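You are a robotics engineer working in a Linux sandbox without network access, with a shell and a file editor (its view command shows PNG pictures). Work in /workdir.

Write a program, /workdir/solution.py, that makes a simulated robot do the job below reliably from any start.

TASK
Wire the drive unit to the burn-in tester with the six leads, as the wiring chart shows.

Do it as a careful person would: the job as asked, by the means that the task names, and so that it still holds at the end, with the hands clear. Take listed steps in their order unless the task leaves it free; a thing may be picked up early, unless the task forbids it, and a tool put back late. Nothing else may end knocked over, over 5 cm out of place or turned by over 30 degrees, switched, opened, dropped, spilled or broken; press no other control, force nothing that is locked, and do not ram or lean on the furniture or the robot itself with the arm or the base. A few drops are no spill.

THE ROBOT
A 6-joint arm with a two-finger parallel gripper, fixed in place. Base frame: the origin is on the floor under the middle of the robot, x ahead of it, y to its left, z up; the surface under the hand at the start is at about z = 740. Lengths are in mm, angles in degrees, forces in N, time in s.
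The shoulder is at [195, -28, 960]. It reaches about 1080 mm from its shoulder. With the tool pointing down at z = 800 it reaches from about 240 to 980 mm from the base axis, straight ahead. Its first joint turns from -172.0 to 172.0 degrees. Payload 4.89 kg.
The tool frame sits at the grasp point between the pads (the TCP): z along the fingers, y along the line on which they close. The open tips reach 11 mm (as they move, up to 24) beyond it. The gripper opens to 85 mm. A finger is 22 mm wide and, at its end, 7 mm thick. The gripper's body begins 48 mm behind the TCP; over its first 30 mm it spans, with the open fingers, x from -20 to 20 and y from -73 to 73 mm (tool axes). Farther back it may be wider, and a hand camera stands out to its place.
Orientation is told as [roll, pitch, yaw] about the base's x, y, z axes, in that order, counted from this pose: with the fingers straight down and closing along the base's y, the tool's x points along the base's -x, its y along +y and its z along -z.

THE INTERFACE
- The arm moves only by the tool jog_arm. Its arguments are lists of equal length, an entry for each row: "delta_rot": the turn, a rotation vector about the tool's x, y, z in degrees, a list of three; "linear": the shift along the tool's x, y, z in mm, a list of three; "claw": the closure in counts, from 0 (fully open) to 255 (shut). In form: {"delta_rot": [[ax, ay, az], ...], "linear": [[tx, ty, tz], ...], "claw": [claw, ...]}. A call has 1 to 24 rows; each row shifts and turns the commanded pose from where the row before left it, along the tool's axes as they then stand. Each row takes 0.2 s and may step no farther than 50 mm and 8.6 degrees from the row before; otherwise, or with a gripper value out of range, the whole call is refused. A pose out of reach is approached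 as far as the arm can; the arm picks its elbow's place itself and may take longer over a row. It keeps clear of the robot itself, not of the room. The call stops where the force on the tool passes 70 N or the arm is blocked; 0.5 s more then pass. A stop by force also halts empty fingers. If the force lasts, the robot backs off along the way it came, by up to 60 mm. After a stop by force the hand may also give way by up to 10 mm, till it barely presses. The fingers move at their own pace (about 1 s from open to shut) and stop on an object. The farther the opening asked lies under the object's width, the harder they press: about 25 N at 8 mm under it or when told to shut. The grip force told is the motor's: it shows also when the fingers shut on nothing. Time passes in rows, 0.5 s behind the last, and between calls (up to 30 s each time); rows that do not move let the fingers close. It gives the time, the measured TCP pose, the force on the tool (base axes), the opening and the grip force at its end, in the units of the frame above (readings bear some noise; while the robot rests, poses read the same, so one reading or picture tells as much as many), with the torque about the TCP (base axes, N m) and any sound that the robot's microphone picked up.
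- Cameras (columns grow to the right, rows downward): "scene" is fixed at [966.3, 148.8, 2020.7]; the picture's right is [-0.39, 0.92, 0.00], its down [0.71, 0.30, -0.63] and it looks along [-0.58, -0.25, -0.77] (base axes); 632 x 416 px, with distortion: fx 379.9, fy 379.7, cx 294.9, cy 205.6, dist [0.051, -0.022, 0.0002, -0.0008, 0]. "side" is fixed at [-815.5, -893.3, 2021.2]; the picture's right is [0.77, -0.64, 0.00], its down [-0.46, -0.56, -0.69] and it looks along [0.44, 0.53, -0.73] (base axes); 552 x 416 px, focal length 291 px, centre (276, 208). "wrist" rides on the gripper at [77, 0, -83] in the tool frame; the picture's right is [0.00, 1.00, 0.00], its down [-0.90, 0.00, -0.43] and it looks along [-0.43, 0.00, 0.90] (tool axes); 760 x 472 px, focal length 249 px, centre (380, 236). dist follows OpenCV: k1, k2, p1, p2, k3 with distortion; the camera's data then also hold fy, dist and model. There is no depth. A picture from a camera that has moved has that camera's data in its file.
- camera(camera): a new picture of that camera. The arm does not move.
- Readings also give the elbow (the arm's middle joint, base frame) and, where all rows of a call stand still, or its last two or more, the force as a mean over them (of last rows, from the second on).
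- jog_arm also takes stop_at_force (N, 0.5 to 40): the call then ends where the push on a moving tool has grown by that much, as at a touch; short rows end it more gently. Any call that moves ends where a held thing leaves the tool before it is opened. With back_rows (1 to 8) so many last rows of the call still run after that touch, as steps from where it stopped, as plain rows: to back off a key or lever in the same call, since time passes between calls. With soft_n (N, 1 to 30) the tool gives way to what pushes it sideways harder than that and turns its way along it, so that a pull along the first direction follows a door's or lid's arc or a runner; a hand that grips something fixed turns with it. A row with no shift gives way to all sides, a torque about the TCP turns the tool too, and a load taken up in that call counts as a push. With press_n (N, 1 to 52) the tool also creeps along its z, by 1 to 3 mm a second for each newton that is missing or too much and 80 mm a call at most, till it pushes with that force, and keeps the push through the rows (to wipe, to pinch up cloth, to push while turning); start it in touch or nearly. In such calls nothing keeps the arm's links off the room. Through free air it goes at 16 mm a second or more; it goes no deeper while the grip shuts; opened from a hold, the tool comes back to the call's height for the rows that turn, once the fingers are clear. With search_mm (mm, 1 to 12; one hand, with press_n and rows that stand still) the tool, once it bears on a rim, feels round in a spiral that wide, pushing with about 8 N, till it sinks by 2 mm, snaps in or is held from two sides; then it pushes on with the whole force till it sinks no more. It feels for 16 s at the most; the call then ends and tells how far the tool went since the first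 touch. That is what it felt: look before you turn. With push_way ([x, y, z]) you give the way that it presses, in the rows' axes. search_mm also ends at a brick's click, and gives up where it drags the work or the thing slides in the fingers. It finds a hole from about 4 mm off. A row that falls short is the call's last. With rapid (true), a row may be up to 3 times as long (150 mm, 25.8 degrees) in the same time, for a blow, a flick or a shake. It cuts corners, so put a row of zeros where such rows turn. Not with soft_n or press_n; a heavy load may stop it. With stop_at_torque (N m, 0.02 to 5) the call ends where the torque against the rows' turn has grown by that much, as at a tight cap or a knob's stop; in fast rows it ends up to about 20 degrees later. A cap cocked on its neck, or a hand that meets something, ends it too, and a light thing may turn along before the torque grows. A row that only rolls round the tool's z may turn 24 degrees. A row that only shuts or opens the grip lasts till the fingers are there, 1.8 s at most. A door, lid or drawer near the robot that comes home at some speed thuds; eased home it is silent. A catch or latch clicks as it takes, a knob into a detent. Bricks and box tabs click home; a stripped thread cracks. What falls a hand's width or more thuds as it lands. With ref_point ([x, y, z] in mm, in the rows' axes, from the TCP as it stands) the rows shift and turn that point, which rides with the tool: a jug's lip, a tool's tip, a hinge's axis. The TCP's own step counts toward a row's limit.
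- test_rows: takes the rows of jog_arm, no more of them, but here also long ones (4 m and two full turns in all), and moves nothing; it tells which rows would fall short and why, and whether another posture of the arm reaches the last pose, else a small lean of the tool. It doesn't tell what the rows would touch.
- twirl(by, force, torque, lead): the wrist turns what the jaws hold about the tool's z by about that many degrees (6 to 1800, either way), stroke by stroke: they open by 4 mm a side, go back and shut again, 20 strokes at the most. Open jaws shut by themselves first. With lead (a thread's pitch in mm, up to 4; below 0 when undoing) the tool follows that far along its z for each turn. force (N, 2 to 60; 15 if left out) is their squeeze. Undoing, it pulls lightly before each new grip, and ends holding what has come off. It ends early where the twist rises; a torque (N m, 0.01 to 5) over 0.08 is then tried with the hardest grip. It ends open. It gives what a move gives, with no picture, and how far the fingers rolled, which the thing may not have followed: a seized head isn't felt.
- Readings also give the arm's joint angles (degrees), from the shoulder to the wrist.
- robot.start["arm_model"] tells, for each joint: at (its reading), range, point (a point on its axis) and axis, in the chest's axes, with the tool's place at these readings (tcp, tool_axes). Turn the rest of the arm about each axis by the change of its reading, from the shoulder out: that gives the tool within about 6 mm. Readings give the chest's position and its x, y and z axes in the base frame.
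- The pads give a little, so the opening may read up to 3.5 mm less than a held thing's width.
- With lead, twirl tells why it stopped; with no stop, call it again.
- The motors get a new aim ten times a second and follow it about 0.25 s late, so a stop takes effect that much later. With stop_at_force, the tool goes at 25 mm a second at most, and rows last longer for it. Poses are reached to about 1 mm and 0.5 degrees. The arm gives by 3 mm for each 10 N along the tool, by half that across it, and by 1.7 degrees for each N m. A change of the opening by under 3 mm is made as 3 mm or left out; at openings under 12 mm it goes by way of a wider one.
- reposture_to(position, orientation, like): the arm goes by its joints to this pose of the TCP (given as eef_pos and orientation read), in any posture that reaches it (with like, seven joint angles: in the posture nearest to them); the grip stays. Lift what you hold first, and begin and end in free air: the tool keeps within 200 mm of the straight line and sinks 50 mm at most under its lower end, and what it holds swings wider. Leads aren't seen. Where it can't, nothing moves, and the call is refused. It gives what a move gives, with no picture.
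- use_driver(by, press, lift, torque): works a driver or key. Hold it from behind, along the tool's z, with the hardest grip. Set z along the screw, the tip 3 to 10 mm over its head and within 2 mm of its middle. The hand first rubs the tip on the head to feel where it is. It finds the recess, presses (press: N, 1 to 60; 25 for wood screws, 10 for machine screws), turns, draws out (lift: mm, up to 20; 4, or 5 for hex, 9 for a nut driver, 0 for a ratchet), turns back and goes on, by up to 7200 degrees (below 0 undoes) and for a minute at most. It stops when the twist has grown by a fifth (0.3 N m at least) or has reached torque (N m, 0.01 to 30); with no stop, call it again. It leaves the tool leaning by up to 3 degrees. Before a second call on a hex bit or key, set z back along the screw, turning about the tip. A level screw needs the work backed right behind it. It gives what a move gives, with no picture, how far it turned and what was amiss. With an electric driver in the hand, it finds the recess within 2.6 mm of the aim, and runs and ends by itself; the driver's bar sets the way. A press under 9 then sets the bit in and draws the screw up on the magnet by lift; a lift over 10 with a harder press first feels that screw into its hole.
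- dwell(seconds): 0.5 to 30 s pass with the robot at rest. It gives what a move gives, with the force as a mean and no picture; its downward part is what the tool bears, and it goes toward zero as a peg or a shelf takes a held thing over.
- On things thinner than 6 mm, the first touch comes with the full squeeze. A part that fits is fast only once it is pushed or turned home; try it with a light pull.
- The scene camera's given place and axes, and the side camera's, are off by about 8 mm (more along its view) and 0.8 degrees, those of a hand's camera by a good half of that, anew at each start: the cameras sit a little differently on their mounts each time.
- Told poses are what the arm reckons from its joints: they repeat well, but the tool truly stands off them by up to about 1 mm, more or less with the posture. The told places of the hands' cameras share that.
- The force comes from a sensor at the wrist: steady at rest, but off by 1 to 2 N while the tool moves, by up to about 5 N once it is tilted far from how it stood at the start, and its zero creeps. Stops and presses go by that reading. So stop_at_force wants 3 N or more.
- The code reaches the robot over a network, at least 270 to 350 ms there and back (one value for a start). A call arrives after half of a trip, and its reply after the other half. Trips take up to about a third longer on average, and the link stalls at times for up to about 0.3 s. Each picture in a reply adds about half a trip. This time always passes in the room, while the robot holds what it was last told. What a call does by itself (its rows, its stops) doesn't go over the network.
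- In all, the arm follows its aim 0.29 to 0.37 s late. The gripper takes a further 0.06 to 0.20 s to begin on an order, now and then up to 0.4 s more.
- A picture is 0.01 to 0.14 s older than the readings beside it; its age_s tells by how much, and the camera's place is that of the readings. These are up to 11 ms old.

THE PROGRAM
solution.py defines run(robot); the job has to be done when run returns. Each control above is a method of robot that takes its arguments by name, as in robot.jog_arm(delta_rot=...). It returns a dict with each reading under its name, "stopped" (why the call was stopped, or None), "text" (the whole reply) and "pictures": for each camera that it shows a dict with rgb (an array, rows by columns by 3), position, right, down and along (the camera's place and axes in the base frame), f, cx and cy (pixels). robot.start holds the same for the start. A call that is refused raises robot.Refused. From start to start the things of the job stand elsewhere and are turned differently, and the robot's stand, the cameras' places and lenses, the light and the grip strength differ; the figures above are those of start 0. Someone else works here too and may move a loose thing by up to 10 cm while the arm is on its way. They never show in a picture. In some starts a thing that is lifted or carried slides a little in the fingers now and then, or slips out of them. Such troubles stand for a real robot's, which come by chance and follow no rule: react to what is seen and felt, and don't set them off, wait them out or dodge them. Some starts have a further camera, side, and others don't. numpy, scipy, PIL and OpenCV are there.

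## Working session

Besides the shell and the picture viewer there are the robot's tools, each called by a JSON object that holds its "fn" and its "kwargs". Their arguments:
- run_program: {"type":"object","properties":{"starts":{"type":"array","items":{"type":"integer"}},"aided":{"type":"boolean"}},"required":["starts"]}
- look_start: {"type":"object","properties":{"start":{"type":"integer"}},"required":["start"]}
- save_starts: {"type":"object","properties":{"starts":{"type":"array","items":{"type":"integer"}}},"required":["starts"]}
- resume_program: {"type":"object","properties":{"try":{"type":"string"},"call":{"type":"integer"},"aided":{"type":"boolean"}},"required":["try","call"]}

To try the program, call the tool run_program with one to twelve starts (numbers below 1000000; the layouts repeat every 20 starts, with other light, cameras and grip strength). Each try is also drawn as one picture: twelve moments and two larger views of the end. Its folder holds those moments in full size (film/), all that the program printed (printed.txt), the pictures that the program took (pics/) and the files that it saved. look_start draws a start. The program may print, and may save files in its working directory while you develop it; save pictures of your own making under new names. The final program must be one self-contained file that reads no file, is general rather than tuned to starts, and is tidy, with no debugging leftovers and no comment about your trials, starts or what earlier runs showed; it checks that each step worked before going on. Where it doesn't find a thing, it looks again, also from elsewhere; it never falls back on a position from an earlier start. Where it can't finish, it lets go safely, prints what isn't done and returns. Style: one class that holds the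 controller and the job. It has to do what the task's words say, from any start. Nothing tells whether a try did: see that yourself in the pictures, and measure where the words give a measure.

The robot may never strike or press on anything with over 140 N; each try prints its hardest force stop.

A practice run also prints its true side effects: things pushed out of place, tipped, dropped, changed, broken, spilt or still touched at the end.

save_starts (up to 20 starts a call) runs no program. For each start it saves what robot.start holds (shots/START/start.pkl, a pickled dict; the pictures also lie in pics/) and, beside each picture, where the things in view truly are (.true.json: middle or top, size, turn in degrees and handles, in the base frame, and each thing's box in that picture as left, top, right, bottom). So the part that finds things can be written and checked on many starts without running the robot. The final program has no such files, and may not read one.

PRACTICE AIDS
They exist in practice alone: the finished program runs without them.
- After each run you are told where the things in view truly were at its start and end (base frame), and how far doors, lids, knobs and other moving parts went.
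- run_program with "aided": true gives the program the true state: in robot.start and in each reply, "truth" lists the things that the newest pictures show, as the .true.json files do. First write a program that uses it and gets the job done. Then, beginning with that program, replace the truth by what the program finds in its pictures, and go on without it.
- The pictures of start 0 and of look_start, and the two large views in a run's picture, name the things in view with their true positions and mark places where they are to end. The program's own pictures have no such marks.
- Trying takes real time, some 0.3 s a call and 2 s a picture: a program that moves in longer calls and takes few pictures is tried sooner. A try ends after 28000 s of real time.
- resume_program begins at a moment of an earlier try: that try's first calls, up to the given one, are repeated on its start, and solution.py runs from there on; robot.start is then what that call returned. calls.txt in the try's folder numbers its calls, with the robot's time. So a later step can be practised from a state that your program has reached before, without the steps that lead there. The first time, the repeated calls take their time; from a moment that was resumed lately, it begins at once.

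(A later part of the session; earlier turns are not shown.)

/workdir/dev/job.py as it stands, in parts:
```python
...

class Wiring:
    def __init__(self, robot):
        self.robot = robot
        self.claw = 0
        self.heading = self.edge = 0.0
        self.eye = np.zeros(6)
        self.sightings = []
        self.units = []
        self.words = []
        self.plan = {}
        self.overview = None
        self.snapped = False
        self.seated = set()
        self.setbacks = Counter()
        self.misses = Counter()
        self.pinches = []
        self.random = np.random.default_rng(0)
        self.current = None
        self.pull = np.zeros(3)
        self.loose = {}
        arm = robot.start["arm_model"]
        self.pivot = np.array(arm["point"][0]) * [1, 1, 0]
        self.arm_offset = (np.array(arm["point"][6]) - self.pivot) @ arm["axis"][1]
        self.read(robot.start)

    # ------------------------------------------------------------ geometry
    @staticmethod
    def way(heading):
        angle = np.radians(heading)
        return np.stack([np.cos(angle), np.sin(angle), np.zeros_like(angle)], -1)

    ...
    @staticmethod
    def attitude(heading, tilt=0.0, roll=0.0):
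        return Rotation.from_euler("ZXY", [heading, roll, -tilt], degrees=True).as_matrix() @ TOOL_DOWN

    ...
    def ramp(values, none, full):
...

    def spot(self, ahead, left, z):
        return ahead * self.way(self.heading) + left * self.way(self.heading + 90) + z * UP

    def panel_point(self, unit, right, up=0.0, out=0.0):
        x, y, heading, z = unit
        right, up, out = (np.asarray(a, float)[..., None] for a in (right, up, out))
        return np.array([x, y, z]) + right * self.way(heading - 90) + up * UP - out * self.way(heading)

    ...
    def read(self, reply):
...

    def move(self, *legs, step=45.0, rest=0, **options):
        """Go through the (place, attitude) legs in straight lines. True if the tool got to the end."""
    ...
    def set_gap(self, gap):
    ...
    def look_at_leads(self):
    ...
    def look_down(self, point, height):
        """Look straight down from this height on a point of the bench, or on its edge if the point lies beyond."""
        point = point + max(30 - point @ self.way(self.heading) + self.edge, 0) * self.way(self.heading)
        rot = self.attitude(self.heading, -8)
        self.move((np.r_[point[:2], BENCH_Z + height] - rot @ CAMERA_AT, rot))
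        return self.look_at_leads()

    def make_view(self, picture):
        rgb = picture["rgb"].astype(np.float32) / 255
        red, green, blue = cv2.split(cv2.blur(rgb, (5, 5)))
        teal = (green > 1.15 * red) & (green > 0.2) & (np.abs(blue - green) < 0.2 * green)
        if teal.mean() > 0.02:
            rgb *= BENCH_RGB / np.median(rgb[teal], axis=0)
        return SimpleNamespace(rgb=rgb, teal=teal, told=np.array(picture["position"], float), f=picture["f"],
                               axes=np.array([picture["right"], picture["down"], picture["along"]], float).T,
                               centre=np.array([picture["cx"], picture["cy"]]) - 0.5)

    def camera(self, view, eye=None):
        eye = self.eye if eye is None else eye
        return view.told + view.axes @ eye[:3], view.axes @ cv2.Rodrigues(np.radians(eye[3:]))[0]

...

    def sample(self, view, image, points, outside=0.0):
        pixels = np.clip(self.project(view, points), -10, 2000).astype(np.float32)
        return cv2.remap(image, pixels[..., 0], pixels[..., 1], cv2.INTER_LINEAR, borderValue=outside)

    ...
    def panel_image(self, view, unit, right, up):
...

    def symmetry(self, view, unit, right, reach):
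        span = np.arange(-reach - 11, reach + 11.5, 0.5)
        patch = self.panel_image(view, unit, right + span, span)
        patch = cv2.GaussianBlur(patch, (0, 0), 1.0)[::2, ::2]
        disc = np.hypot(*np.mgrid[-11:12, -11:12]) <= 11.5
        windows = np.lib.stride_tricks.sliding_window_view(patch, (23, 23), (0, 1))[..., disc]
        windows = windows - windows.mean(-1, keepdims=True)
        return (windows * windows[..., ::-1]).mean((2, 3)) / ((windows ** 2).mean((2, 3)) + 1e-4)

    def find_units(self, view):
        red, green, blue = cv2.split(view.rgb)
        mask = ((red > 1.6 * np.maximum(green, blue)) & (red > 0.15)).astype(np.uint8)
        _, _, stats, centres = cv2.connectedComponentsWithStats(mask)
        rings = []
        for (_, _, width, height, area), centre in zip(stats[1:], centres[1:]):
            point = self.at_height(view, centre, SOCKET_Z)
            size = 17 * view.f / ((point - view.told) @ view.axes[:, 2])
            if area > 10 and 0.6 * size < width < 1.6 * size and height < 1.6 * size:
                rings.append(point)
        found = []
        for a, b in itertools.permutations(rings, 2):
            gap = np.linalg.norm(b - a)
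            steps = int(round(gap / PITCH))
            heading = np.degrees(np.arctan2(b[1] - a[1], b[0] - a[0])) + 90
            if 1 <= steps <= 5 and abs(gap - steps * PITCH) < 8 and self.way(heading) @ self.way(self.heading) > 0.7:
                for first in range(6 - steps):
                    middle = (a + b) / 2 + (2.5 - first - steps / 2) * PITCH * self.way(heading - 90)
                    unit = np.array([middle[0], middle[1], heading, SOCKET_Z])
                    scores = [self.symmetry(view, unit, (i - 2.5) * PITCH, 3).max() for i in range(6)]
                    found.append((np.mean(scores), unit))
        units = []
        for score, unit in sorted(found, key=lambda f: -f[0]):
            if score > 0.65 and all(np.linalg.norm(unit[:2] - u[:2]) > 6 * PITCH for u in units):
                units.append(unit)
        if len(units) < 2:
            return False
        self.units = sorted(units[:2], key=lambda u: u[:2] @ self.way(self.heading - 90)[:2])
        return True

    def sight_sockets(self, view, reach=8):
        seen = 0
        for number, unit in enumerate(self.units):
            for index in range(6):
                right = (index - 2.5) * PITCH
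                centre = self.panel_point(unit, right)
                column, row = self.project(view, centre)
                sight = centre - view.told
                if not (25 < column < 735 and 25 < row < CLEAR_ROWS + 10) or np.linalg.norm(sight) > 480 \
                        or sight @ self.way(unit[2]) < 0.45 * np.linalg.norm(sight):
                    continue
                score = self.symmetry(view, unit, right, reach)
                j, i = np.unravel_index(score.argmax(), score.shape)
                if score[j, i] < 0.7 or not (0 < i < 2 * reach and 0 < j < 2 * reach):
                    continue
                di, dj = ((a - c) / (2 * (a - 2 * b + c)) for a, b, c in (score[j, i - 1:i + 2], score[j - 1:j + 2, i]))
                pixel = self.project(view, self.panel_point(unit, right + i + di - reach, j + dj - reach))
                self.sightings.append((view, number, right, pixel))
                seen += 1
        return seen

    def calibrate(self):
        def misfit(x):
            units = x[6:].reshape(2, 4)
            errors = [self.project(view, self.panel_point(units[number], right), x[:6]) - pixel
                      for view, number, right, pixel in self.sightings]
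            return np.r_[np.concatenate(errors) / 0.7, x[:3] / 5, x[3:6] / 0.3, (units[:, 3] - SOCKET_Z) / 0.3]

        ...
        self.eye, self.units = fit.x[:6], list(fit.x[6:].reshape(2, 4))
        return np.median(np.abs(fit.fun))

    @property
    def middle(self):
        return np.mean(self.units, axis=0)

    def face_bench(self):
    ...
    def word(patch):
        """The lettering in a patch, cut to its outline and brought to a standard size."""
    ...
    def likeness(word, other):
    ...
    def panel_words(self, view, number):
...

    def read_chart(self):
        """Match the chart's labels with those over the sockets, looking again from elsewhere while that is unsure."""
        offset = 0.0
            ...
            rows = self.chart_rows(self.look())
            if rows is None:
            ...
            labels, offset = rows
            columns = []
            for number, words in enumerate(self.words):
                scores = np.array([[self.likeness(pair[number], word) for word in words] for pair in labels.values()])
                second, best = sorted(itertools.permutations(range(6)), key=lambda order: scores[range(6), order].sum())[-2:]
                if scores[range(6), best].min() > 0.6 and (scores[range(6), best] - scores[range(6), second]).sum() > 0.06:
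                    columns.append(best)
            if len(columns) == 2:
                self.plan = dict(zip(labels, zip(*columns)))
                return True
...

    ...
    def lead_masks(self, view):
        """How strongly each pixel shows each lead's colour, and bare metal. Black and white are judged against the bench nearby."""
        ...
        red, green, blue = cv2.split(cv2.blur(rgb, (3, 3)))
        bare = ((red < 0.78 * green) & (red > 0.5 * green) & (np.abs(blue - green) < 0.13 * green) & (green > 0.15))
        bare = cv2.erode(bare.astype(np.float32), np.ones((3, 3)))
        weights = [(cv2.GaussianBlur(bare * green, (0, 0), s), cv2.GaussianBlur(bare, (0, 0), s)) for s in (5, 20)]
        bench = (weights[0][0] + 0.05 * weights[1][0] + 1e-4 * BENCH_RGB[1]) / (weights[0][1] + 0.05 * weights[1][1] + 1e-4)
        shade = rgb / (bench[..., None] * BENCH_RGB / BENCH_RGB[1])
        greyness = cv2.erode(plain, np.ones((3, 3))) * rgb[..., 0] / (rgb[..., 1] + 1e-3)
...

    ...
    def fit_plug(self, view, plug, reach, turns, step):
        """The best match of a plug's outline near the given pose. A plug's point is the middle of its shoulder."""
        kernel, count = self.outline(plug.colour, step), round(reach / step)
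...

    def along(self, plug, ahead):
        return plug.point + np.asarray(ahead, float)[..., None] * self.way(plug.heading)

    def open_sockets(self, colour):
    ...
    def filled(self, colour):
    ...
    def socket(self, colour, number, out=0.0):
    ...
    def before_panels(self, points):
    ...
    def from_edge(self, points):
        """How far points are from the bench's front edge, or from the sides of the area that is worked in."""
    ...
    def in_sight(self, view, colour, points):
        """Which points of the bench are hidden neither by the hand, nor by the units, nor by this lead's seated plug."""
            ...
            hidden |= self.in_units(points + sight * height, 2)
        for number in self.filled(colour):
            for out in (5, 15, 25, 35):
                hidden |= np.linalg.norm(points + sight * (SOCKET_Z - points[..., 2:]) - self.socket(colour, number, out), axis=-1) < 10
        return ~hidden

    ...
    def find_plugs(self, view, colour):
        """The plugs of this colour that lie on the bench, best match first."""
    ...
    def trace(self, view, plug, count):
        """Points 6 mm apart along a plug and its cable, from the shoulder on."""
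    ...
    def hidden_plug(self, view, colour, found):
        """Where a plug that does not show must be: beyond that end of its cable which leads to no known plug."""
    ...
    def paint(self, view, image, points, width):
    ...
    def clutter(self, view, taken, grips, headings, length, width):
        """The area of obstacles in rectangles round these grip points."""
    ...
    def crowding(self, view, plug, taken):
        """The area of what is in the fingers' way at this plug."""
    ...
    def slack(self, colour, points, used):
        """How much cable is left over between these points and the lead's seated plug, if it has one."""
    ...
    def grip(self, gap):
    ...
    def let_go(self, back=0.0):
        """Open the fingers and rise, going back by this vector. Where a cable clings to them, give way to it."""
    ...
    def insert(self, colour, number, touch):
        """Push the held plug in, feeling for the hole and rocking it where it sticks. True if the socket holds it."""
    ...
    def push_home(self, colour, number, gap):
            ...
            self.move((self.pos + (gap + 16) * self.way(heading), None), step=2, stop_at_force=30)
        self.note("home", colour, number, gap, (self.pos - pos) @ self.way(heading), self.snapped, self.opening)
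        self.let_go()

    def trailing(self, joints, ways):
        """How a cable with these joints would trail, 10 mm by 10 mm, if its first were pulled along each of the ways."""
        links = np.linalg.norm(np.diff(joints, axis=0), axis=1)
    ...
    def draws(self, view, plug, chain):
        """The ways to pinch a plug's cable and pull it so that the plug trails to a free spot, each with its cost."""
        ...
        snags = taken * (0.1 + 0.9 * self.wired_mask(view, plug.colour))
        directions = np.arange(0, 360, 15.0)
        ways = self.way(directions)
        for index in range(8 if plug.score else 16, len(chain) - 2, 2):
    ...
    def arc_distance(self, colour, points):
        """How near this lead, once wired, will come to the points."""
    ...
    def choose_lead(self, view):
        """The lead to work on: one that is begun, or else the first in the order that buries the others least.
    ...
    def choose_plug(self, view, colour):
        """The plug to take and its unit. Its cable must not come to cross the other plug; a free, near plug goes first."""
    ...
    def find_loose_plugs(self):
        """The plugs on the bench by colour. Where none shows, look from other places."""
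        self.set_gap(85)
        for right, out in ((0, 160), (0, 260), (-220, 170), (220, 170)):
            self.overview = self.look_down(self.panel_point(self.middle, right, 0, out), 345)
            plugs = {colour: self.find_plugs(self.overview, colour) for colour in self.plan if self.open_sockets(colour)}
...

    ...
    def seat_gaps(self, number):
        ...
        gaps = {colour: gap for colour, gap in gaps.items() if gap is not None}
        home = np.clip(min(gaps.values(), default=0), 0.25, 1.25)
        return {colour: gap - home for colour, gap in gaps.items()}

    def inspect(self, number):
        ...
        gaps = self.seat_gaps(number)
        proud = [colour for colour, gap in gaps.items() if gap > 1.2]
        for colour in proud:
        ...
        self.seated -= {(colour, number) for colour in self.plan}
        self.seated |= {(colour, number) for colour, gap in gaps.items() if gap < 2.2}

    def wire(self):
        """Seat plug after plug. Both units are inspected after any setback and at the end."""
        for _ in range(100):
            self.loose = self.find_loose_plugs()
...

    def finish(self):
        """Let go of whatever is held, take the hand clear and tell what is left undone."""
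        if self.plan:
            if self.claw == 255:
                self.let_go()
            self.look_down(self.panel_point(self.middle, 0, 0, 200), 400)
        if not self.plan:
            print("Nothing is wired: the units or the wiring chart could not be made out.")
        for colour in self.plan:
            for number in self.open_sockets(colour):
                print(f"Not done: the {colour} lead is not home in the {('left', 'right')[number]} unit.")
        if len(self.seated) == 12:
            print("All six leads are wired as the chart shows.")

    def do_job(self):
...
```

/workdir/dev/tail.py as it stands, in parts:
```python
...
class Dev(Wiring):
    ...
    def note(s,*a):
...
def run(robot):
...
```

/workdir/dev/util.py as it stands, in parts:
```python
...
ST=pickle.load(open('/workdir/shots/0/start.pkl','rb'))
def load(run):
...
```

View /workdir/pics/t1.png

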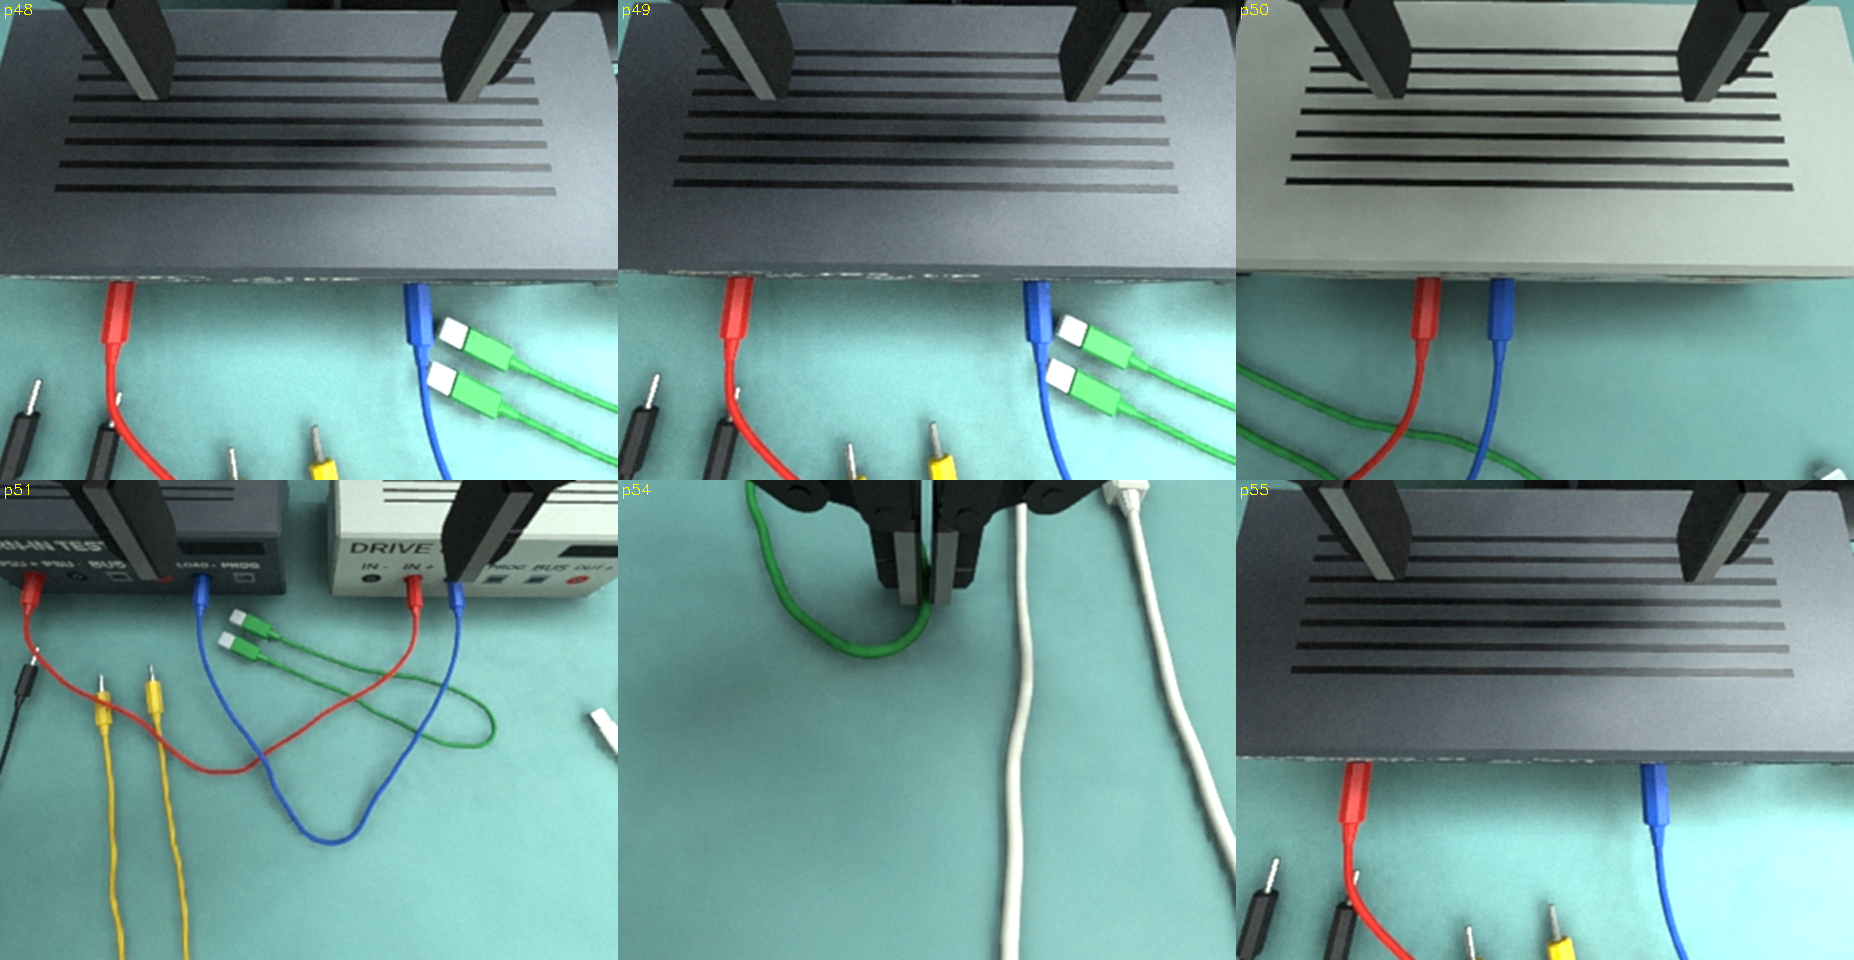

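```bash
cd /workdir/dev && python3 - <<'EOF'
s=open('job.py').read()
def rep(a,b):
    global s
    assert s.count(a)==1,(s.count(a),a)
    s=s.replace(a,b)

# header
head_end=s.index('class Wiring:')
s='''"""Wire the drive unit to the burn-in tester with the six leads, as the wiring chart shows.

The wrist camera finds the bench, the two units and the chart, and the chart's labels are matched with those over the
sockets. Plug after plug is then taken by its body and pushed in till it snaps. A plug that the fingers cannot get at
is first drawn into the open by its cable. At the end every plug is checked from above.

Lengths are in mm, angles in degrees and forces in N. A heading is a direction on the bench, counted from the base's x.
"""
import itertools
from collections import Counter, namedtuple
from types import SimpleNamespace

import cv2
import numpy as np
from scipy.optimize import least_squares
from scipy.spatial.distance import cdist
from scipy.spatial.transform import Rotation

# The robot
UP = np.array([0.0, 0.0, 1.0])
TOOL_DOWN = np.diag([-1.0, 1.0, -1.0])
CAMERA_AT = np.array([77.0, 0.0, -83.0])  # in the tool frame
CLEAR_ROWS = 250  # rows of a wrist picture that the hand does not hide
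FINGER_END = 24.2  # beyond the TCP, with the fingers nearly shut
LOOK_REACH = 850.0  # from the first joint's axis, with the camera looking down
HAND = np.array(  # points on the outside of the nearly shut hand and its camera, in the tool frame
    [(x * i, y * j, z) for i in (-1, 0, 1) for j in (-1, 0, 1) for x, y, z in (
        (11, 19, 23), (11, 23, -12), (20, 42, -33), (20, 55, -48), (20, 66, -62), (20, 66, -80), (40, 40, -80))]
    + [(x, y, z) for x in (60, 100) for y in (-35, 0, 35) for z in (-65, -100)], float)

# The things of the job
BENCH_Z = 740.0
BENCH_RGB = np.array([0.42, 0.62, 0.60], np.float32)
UNIT_SIZE = np.array([250.0, 120.0, 105.0])
SOCKET_Z = BENCH_Z + 40.0
PITCH = 36.0  # from socket to socket
LEAD_LENGTH = 510.0
BANANA = SimpleNamespace(length=28.0, width=12.0, height=12.0, nose=16.0, nose_width=4.0, grip=19.0)
DATA = SimpleNamespace(length=26.0, width=14.0, height=11.0, nose=12.0, nose_width=11.5, grip=18.5)
KINDS = {"red": BANANA, "black": BANANA, "yellow": BANANA, "blue": BANANA, "white": DATA, "green": DATA}

# How the hand works
TILT = 8.0  # the fingers' forward lean, which keeps the hand's body off the panels
OVER_CABLES = 4.3  # the height at which the fingers' ends clear a cable on the bench
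TRAVEL_Z = BENCH_Z + 145.0
MOST_STEPS = 100

Plug = namedtuple("Plug", "colour point heading score")  # point: the middle of its shoulder; score 0: not seen itself
Draw = namedtuple("Draw", "cost pinch heading end end_heading")


'''+s[head_end:]

a=s.index('class Wiring:'); b=s.index('        arm = robot.start["arm_model"]')
s=s[:a]+'''class Wiring:
    """The arm's controller and the wiring job."""

    def __init__(self, robot):
        self.robot = robot
        self.claw = 0
        self.snapped = False  # whether a plug has been heard to snap in
        self.pull = np.zeros(3)  # the force of the last snag
        self.eye = np.zeros(6)  # the camera's shift and turn from its told pose
        self.heading = self.edge = 0.0  # the way from the bench's front edge to the units, and that edge's distance
        self.units = []  # left and right: x, y, heading and z of the middle of the row of sockets
        self.sightings = []  # sockets in pictures, to calibrate by
        self.words = []  # for each unit, the labels over its sockets
        self.plan = {}  # colour: its socket's index on each unit
        self.seated = set()  # (colour, unit number)
        self.overview = None
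        self.loose = {}  # colour: its plugs on the bench
        self.current = None  # the colour in work
        self.setbacks = Counter()  # by colour, the steps since a plug last went in
        self.misses = Counter()  # by colour, the grasps that came to nothing
        self.pinches = []  # places where a cable has been pinched since a plug last went in
        self.random = np.random.default_rng(0)
'''+s[b:]

rep('''        rot = self.attitude(self.heading, -8)
        self.move((np.r_[point[:2], BENCH_Z + height] - rot @ CAMERA_AT, rot))
        return self.look_at_leads()
''','''        rot = self.attitude(self.heading, -8)
        offset = np.r_[point[:2], BENCH_Z + height] - rot @ CAMERA_AT - self.pivot
        offset[:2] *= min(LOOK_REACH / np.linalg.norm(offset[:2]), 1)
        self.move((self.pivot + offset, rot))
        return self.look_at_leads()
''')
rep('''        """Look straight down from this height on a point of the bench, or on its edge if the point lies beyond."""
''','''        """Look down on a point from this height, staying over the bench and within reach."""
''')
rep('''        home = np.clip(min(gaps.values(), default=0), 0.25, 1.25)
''','''        home = np.clip(np.median(list(gaps.values()) or 0), 0.25, 1.75)
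''')
rep('if gap > 1.2]','if gap > 0.9]')
rep('if gap < 2.2}','if gap < 1.9}')
rep('''self.snapped, self.opening)
        self.let_go()
''','''self.snapped, self.opening)
        self.grip(kind.width + 6)
        self.move((self.pos - 4 * self.way(heading), None))
        self.let_go()
''')
rep('''            columns = []
            for number, words in enumerate(self.words):
                scores = np.array([[self.likeness(pair[number], word) for word in words] for pair in labels.values()])
                second, best = sorted(itertools.permutations(range(6)), key=lambda order: scores[range(6), order].sum())[-2:]
                if scores[range(6), best].min() > 0.6 and (scores[range(6), best] - scores[range(6), second]).sum() > 0.06:
                    columns.append(best)
            if len(columns) == 2:
''','''            columns = [self.match_labels(labels.values(), words) for words in self.words]
            if all(columns):
''')
rep('''    def read_chart(self):
''','''    def match_labels(self, pairs, words):
        """For each row of the chart, the socket of a unit with these words that it names. None if that is unsure."""
        sides = [np.array([[self.likeness(pair[side], word) for word in words] for pair in pairs]) for side in (0, 1)]
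        scores, rows = max(sides, key=lambda side: side.max(1).sum()), range(6)
        second, best = sorted(itertools.permutations(rows), key=lambda order: scores[rows, order].sum())[-2:]
        sure = scores[rows, best].min() > 0.6 and (scores[rows, best] - scores[rows, second]).sum() > 0.06
        return best if sure else None

    def read_chart(self):
''')
rep('for _ in range(100):','for _ in range(MOST_STEPS):')
rep('''        """The best match of a plug's outline near the given pose. A plug's point is the middle of its shoulder."""''','''        """The best match of a plug's outline near the given pose."""''')
rep('''        if self.plan:
            if self.claw == 255:
                self.let_go()
            self.look_down(self.panel_point(self.middle, 0, 0, 200), 400)
        if not self.plan:
            print("Nothing is wired: the units or the wiring chart could not be made out.")
        for colour in self.plan:
''','''        if not self.plan:
            print("Nothing is wired: the bench, the units or the wiring chart could not be made out.")
            return
        if self.pos[2] < TRAVEL_Z - 20:
            self.let_go()
        self.move((self.panel_point(self.middle, 0, 270, 150), self.attitude(self.heading)))
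        for colour in self.plan:
''')
open('job.py','w').write(s)
EOF
awk 'length>120 && !/self.note/ {print FILENAME": "FNR": "length}' job.py | wc -l; awk 'length>120 && !/self.note/ {print FNR": "$0}' job.py
```

```text
26
322:         """Find the two units, measure them and the camera's mount from several sides, and read their sockets' labels."""
331:         for number, right, up, out, turn, tilt in ((0, 145, 200, 150, 0, 55), (0, -40, 130, 50, -35, 25), (0, 0, 90, 50, 0, 50),
409:         return [self.word(self.panel_image(view, self.units[number], (index - 2.5) * PITCH + np.arange(-17.4, 17.5, 0.2),
446:         """How strongly each pixel shows each lead's colour, and bare metal. Black and white are judged against the bench nearby."""
454:         bench = (weights[0][0] + 0.05 * weights[1][0] + 1e-4 * BENCH_RGB[1]) / (weights[0][1] + 0.05 * weights[1][1] + 1e-4)
459:         masks["black"] = np.maximum(plain * self.ramp(line, 0.85, 0.6), self.ramp(shade[..., 1], 0.85, 0.45) * self.ramp(greyness, 0.7, 0.8))
485:             patch = self.sample(view, view.masks[plug.colour], origin + along[..., None] * forward + across[..., None] * sideways)
512:         """Which points of the bench are hidden neither by the hand, nor by the units, nor by this lead's seated plug."""
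520:                 hidden |= np.linalg.norm(points + sight * (SOCKET_Z - points[..., 2:]) - self.socket(colour, number, out), axis=-1) < 10
539:             rough = self.fit_plug(view, Plug(colour, points[j, i] + 14 * self.way(0.0), 0.0, 0), 10, range(0, 360, 10), 1.0)
543:             apart = [np.linalg.norm(self.along(fit, -14) - self.along(other, np.arange(-28, 8, 4)), axis=1).min() for other in plugs]
642:         ahead, left = (a.ravel() for a in np.meshgrid(np.arange(-length / 2, length / 2 + 1, 2), np.arange(-width / 2, width / 2 + 1, 2)))
644:         points = np.reshape(grips, (-1, 1, 3)) + ahead[:, None] * self.way(headings) + left[:, None] * self.way(headings + 90)
670:                 self.paint(view, tall, self.along(other, [KINDS[other.colour].nose - 2, -KINDS[other.colour].length]), 5)
679:         area = self.crowding(view, plug, taken) + self.clutter(view, covered, self.along(plug, -15), plug.heading, 20, 6)[0]
692:         return sum(self.clutter(view, taken, grips, headings, 26 + extra, 38 + extra) / (20 + 5 * extra) for extra in (0, 14, 28)) \
798:             + np.linalg.norm(spots - plug.point, axis=1) / 40 + np.maximum(120 - self.slack(plug.colour, spots, 42), 0) / 4
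874:         """How a cable with these joints would trail, 10 mm by 10 mm, if its first were pulled along each of the ways."""
904:                 + 20 * sum(np.linalg.norm(pinch - self.socket(plug.colour, n, 42)) < 90 for n in self.filled(plug.colour))
969:         cables = {colour: np.concatenate([self.trace(view, plug, 44) for plug in pair]) for colour, pair in plugs.items()}
976:                 covers[a, b] = np.array([np.exp(-(self.arc_distance(a, self.along(plug, [-19])) / 30) ** 2) for plug in plugs[b]])
982:                 hindrance = np.zeros(2) + sum(covers[a, b] for a in order[:i]) + sum(crowds[a, b] for a in order[i + 1:])
992:         """The plug to take and its unit. Its cable must not come to cross the other plug; a free, near plug goes first."""
1013:             plugs = {colour: self.find_plugs(self.overview, colour) for colour in self.plan if self.open_sockets(colour)}
1015:                 hidden = self.hidden_plug(self.overview, colour, found) if len(found) < len(self.open_sockets(colour)) else None
1026:         near = [seen for seen in self.find_plugs(view, colour) if np.linalg.norm(seen.point - plug.point) < (25 if plug.score else 70)]
```

```bash
cd /workdir/dev && cp job.py job_pre.py && python3 - <<'EOF'
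s=open('job.py').read()
def rep(a,b):
    global s
    assert s.count(a)==1,(s.count(a),a)
    s=s.replace(a,b)
def doc(sig,text):
    rep(sig+'\n',sig+'\n        """'+text+'"""\n')

rep('''Find the two units, measure them and the camera's mount from several sides, and read their sockets' labels.''',
    '''Find the two units, measure them and the camera's mount from several sides, and read their labels.''')
rep('''        for number, right, up, out, turn, tilt in ((0, 145, 200, 150, 0, 55), (0, -40, 130, 50, -35, 25), (0, 0, 90, 50, 0, 50),
                                                   (1, 0, 90, 50, 0, 50), (1, 40, 130, 50, 35, 25)):
''','''        for number, right, up, out, turn, tilt in ((0, 145, 200, 150, 0, 55), (0, -40, 130, 50, -35, 25),
                                                   (0, 0, 90, 50, 0, 50), (1, 0, 90, 50, 0, 50),
                                                   (1, 40, 130, 50, 35, 25)):
''')
rep('''        return [self.word(self.panel_image(view, self.units[number], (index - 2.5) * PITCH + np.arange(-17.4, 17.5, 0.2),
                                           np.arange(28, 13, -0.2))) for index in range(6)]
''','''        right, up = np.arange(-17.4, 17.5, 0.2), np.arange(28, 13, -0.2)
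        return [self.word(self.panel_image(view, self.units[number], (index - 2.5) * PITCH + right, up))
                for index in range(6)]
''')
rep('''How strongly each pixel shows each lead's colour, and bare metal. Black and white are judged against the bench nearby.''',
    '''How strongly each pixel shows each lead's colour or metal. Black and white are judged by the bench nearby.''')
rep('''        bare = ((red < 0.78 * green) & (red > 0.5 * green) & (np.abs(blue - green) < 0.13 * green) & (green > 0.15))
''','''        bare = (red < 0.78 * green) & (red > 0.5 * green) & (np.abs(blue - green) < 0.13 * green) & (green > 0.15)
''')
rep('''        weights = [(cv2.GaussianBlur(bare * green, (0, 0), s), cv2.GaussianBlur(bare, (0, 0), s)) for s in (5, 20)]
        bench = (weights[0][0] + 0.05 * weights[1][0] + 1e-4 * BENCH_RGB[1]) / (weights[0][1] + 0.05 * weights[1][1] + 1e-4)
''','''        total, weight = (cv2.GaussianBlur(image, (0, 0), 5) + 0.05 * cv2.GaussianBlur(image, (0, 0), 20)
                         for image in (bare * green, bare))
        bench = (total + 1e-4 * BENCH_RGB[1]) / (weight + 1e-4)
''')
rep('''np.maximum(plain * self.ramp(line, 0.85, 0.6), self.ramp(shade[..., 1], 0.85, 0.45)''','''np.maximum(plain * self.ramp(line, 0.85, 0.6),
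                                    self.ramp(shade[..., 1], 0.85, 0.45)''')
rep('''            patch = self.sample(view, view.masks[plug.colour], origin + along[..., None] * forward + across[..., None] * sideways)
''','''            points = origin + along[..., None] * forward + across[..., None] * sideways
            patch = self.sample(view, view.masks[plug.colour], points)
''')
rep('''Which points of the bench are hidden neither by the hand, nor by the units, nor by this lead's seated plug.''',
    '''Which points of the bench are hidden by none of the hand, the units and this lead's seated plug.''')
rep('''        for number in self.filled(colour):
            for out in (5, 15, 25, 35):
                hidden |= np.linalg.norm(points + sight * (SOCKET_Z - points[..., 2:]) - self.socket(colour, number, out), axis=-1) < 10
''','''        at_sockets = points + sight * (SOCKET_Z - points[..., 2:])
        for number, out in itertools.product(self.filled(colour), (5, 15, 25, 35)):
            hidden |= np.linalg.norm(at_sockets - self.socket(colour, number, out), axis=-1) < 10
''')
rep('''            rough = self.fit_plug(view, Plug(colour, points[j, i] + 14 * self.way(0.0), 0.0, 0), 10, range(0, 360, 10), 1.0)
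''','''            guess = Plug(colour, points[j, i] + 14 * self.way(0.0), 0.0, 0)
            rough = self.fit_plug(view, guess, 10, range(0, 360, 10), 1.0)
''')
rep('''            apart = [np.linalg.norm(self.along(fit, -14) - self.along(other, np.arange(-28, 8, 4)), axis=1).min() for other in plugs]
            if fit.score > 0.45 and min(apart, default=99) > 9 and self.in_sight(view, colour, self.along(fit, -14)):
''','''            centre = self.along(fit, -14)
            apart = [np.linalg.norm(centre - self.along(other, np.arange(-28, 8, 4)), axis=1).min() for other in plugs]
            if fit.score > 0.45 and min(apart, default=99) > 9 and self.in_sight(view, colour, centre):
''')
rep('''        ahead, left = (a.ravel() for a in np.meshgrid(np.arange(-length / 2, length / 2 + 1, 2), np.arange(-width / 2, width / 2 + 1, 2)))
''','''        grid = np.meshgrid(np.arange(-length / 2, length / 2 + 1, 2), np.arange(-width / 2, width / 2 + 1, 2))
        ahead, left = (a.reshape(-1, 1) for a in grid)
''')
rep('''ahead[:, None] * self.way(headings) + left[:, None] * self.way(headings + 90)''','''ahead * self.way(headings) + left * self.way(headings + 90)''')
rep('''                self.paint(view, tall, self.along(other, [KINDS[other.colour].nose - 2, -KINDS[other.colour].length]), 5)
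''','''                kind = KINDS[other.colour]
                self.paint(view, tall, self.along(other, [kind.nose - 2, -kind.length]), 5)
''')
rep('''        area = self.crowding(view, plug, taken) + self.clutter(''','''        area = self.crowding(view, plug, taken) \\
            + self.clutter(''')
rep('''        return sum(self.clutter(view, taken, grips, headings, 26 + extra, 38 + extra) / (20 + 5 * extra) for extra in (0, 14, 28)) \\
            + np.maximum(90 - self.before_panels(grips), 0) / 4 + np.maximum(100 - self.from_edge(grips), 0) / 5 \\
            + np.maximum(np.abs(headings - self.heading) - 75, 0) / 20
''','''        crowded = sum(self.clutter(view, taken, grips, headings, 26 + extra, 38 + extra) / (20 + 5 * extra)
                      for extra in (0, 14, 28))
        return crowded + np.maximum(90 - self.before_panels(grips), 0) / 4 \\
            + np.maximum(100 - self.from_edge(grips), 0) / 5 + np.maximum(np.abs(headings - self.heading) - 75, 0) / 20
''')
rep('''axis=1) / 40 + np.maximum(120 - self.slack(''','''axis=1) / 40 \\
            + np.maximum(120 - self.slack(''')
rep('''How a cable with these joints would trail, 10 mm by 10 mm, if its first were pulled along each of the ways.''',
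    '''How a cable with these joints would trail, in steps of 10 mm, were its first pulled along each of the ways.''')
rep('''        directions = np.arange(0, 360, 15.0)
''','''        seated_ends = [self.socket(plug.colour, number, 42) for number in self.filled(plug.colour)]
        directions = np.arange(0, 360, 15.0)
''')
rep('''sum(np.linalg.norm(pinch - self.socket(plug.colour, n, 42)) < 90 for n in self.filled(plug.colour))''','''sum(np.linalg.norm(pinch - end) < 90 for end in seated_ends)''')
rep('''        cables = {colour: np.concatenate([self.trace(view, plug, 44) for plug in pair]) for colour, pair in plugs.items()}
''','''        cables = {colour: np.concatenate([self.trace(view, plug, 44) for plug in plugs[colour]]) for colour in plugs}
''')
rep('''                covers[a, b] = np.array([np.exp(-(self.arc_distance(a, self.along(plug, [-19])) / 30) ** 2) for plug in plugs[b]])
''','''                distances = np.array([self.arc_distance(a, self.along(plug, [-19])) for plug in plugs[b]])
                covers[a, b] = np.exp(-(distances / 30) ** 2)
''')
rep('''                hindrance = np.zeros(2) + sum(covers[a, b] for a in order[:i]) + sum(crowds[a, b] for a in order[i + 1:])
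                dragged = any(tangled[a, b] for a in order[:i])
                depth = dragged + sum(dragged or crosses[a, b] for a in wired + list(order[:i]))
''','''                earlier, later = list(order[:i]), order[i + 1:]
                hindrance = np.zeros(2) + sum(covers[a, b] for a in earlier) + sum(crowds[a, b] for a in later)
                dragged = any(tangled[a, b] for a in earlier)
                depth = dragged + sum(dragged or crosses[a, b] for a in wired + earlier)
''')
rep('''The plug to take and its unit. Its cable must not come to cross the other plug; a free, near plug goes first.''',
    '''The plug to take and its unit. Its cable should not cross the other plug; a free, near plug goes first.''')
rep('''            plugs = {colour: self.find_plugs(self.overview, colour) for colour in self.plan if self.open_sockets(colour)}
            for colour, found in plugs.items():
                hidden = self.hidden_plug(self.overview, colour, found) if len(found) < len(self.open_sockets(colour)) else None
                if hidden:
                    found.append(hidden)
            if any(plugs.values()):
                break
        return {colour: found for colour, found in plugs.items() if found}
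''','''            for colour in filter(self.open_sockets, self.plan):
                found = self.find_plugs(self.overview, colour)
                if len(found) < len(self.open_sockets(colour)):
                    found += filter(None, [self.hidden_plug(self.overview, colour, found)])
                if found:
                    plugs[colour] = found
            if plugs:
                break
        return plugs
''')
rep('''        self.set_gap(85)
        for right, out in ((0, 160)''','''        self.set_gap(85)
        plugs = {}
        for right, out in ((0, 160)''')
rep('''        near = [seen for seen in self.find_plugs(view, colour) if np.linalg.norm(seen.point - plug.point) < (25 if plug.score else 70)]
''','''        reach = 25 if plug.score else 70
        near = [seen for seen in self.find_plugs(view, colour) if np.linalg.norm(seen.point - plug.point) < reach]
''')
rep('''        if self.pos[2] < TRAVEL_Z - 20:
            self.let_go()
''','''        if self.claw == 255:
            self.move((np.r_[self.pos[:2], BENCH_Z + FINGER_END], None), step=5, stop_at_force=4)
        if self.claw == 255 or self.pos[2] < TRAVEL_Z - 20:
            self.let_go()
''')

doc('    def way(heading):','The unit vector of a heading.')
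doc('    def attitude(heading, tilt=0.0, roll=0.0):',"The tool's axes with the camera behind, the fingers down and leaning by the tilt toward the heading.")
doc('    def spot(self, ahead, left, z):',"A point in the bench's directions, counted from the robot's base.")
doc('    def panel_point(self, unit, right, up=0.0, out=0.0):',"A point counted from the middle of a unit's row of sockets.")
doc('    def make_view(self, picture):',"A picture with its camera's data, its colours balanced on the bench's mat.")
doc('    def camera(self, view, eye=None):',"The camera's true place and axes.")
doc('    def sample(self, view, image, points, outside=0.0):',"An image's values where these points of the room appear.")
doc('    def symmetry(self, view, unit, right, reach):',"How symmetric the panel looks about each point round a socket's supposed place, 1 mm apart.")
doc('    def find_units(self, view):','Find the two rows of six sockets, starting from the red rings in them.')
doc('    def sight_sockets(self, view, reach=8):','Note where the sockets that show well lie in this picture.')
doc('    def calibrate(self):',"Fit the camera's mount and the units' poses to all sightings.")
doc('    def along(self, plug, ahead):',"Points on a plug's axis, so far ahead of its shoulder.")
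rep('''    def sight_sockets(self, view, reach=8):
        """Note where the sockets that show well lie in this picture."""
        seen = 0
''','''    def sight_sockets(self, view, reach=8):
        """Note where the sockets that show well lie in this picture."""
''')
rep('''                seen += 1
        return seen
''','')
rep('''        return np.median(np.abs(fit.fun))
''','')
rep('''    def middle(self):
''','''    def middle(self):
        """Both units taken as one."""
''')
open('job.py','w').write(s)
EOF
cat > build.py <<'EOF'
# build.py [dev]: write ../solution.py
import sys,ast
src=open('/workdir/dev/job.py').read()
if 'dev' in sys.argv: out=src+open('/workdir/dev/tail.py').read()
else:
    out=''.join(l for l in src.splitlines(True) if 'self.note(' not in l and '# dev' not in l)
    out+='\n\ndef run(robot):\n    Wiring(robot).do_job()\n'
    tree=ast.parse(out)
    for f in ast.walk(tree):
        if isinstance(f,ast.FunctionDef):
            st={n.id for n in ast.walk(f) if isinstance(n,ast.Name) and isinstance(n.ctx,ast.Store)}|{a.arg for a in f.args.args}
            ld={n.id for n in ast.walk(f) if isinstance(n,ast.Name) and isinstance(n.ctx,ast.Load)}
            if st-ld-{'_','self'}: print('unused',f.name,st-ld-{'_','self'})
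            if out.count(f.name)<2: print('never called',f.name)
    for n in tree.body:
        if isinstance(n,ast.Assign) and out.count(n.targets[0].id)<2: print('unused const',n.targets[0].id)
    for i,l in enumerate(out.split('\n')):
        if len(l)>120 or l!=l.rstrip(): print('long',i+1,len(l))
open('/workdir/solution.py','w').write(out); print(len(out.split('\n')),'lines')
EOF
python3 build.py
python3 - <<'EOF'
# the reformatted code must give the same plans as before on logged pictures
import sys; sys.path.insert(0,'/workdir/dev')
from util import *
spec=importlib.util.spec_from_file_location('old','/workdir/dev/job_pre.py');O=importlib.util.module_from_spec(spec);spec.loader.exec_module(O)
for M in (J,O): M.Wiring.note=lambda s,*a: None
for r,i in (('017_start303',8),('017_start306',50),('017_start308',8),('017_start303',117)):
    res=[]
    for M in (J,O):
        D=pickle.load(open(f'/workdir/runs/{r}/log.pkl','rb')); w=M.Wiring(NS(start=ST)); w.eye=D['eye']; w.units=D['units']; w.heading=w.middle[2]
        w.plan=D['plan']; w.edge=w.middle[:2]@w.way(w.heading)[:2]-350; w.seated=set(D['log'][i]['seated'])
        v=w.make_view(D['log'][i]['pic']); v.masks=w.lead_masks(v); w.look_down=lambda *a:v
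        w.loose=w.find_loose_plugs(); c=w.choose_lead(v); p,n=w.choose_plug(v,c)
        d=min(w.draws(v,p,w.trace(v,p,52)),key=lambda o:o.cost,default=None)
        res.append(str((c,n,[(q.point.round(1).tolist(),round(q.score,3)) for k in w.loose.values() for q in k],d and (round(d.cost,2),d.end.round(1)))))
    print(r,i,res[0]==res[1],res[0][:40],res[0][-70:])
# chart reading
for r in ('017_start300','017_start306','017_start310','016_start213'):
    w,D=load(r); V=[w.make_view(L['pic']) for L in D['log'][:8]]
    w.words=[w.panel_words(V[4],0),w.panel_words(V[5],1)]; w.move=lambda *a:True; w.look=lambda:V[7]
    print(w.read_chart(),w.plan)
    w.words=w.words[::-1]; print(w.read_chart(),w.plan)
EOF
```

```text
never called run
never called __init__
long 878 121
1110 lines
017_start303 8 True ('red', 1, [([439.5, -471.8, 746.2], 0.8  745.7], 0.837)], (np.float64(1.12), array([ 369.2, -438.6,  746.2])))
017_start306 50 True ('yellow', 0, [([671.3, -402.9, 746.0],  745.5], 0.835)], (np.float64(15.34), array([ 453.4, -550.2,  746. ])))
017_start308 8 True ('black', 0, [([494.2, -530.7, 746.0], 0  745.5], 0.807)], (np.float64(3.13), array([ 781.6, -157.8,  746. ])))
017_start303 117 True ('black', 1, [([841.8, -268.2, 746.2], 0 402.2, -573.1, 745.7], 0.817), ([446.2, -491.2, 745.7], 0.805)], None)
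True {'red': (0, 1), 'yellow': (3, 5), 'green': (5, 3), 'blue': (4, 2), 'black': (1, 0), 'white': (2, 4)}
True {'red': (1, 0), 'yellow': (5, 3), 'green': (3, 5), 'blue': (2, 4), 'black': (0, 1), 'white': (4, 2)}
True {'red': (0, 1), 'yellow': (3, 5), 'green': (5, 3), 'blue': (4, 2), 'black': (1, 0), 'white': (2, 4)}
True {'red': (1, 0), 'yellow': (5, 3), 'green': (3, 5), 'blue': (2, 4), 'black': (0, 1), 'white': (4, 2)}
True {'red': (0, 1), 'yellow': (3, 5), 'green': (5, 3), 'blue': (4, 2), 'black': (1, 0), 'white': (2, 4)}
True {'red': (1, 0), 'yellow': (5, 3), 'green': (3, 5), 'blue': (2, 4), 'black': (0, 1), 'white': (4, 2)}
True {'red': (0, 1), 'yellow': (3, 5), 'green': (5, 3), 'blue': (4, 2), 'black': (1, 0), 'white': (2, 4)}
True {'red': (1, 0), 'yellow': (5, 3), 'green': (3, 5), 'blue': (2, 4), 'black': (0, 1), 'white': (4, 2)}
```

```bash
cd /workdir/dev && sed -n 878p ../solution.py && python3 - <<'EOF'
s=open('job.py').read()
a="How a cable with these joints would trail, in steps of 10 mm, were its first pulled along each of the ways."
print(a in s)
s=s.replace(a,"How a cable with these joints trails, 10 mm by 10 mm, as its first is pulled along each of the ways.")
open('job.py','w').write(s)
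EOF
python3 build.py; python3 build.py dev; cp job.py job_018.py
```

```text
        """How a cable with these joints would trail, in steps of 10 mm, were its first pulled along each of the ways."""
True
never called run
never called __init__
1110 lines
1159 lines
```

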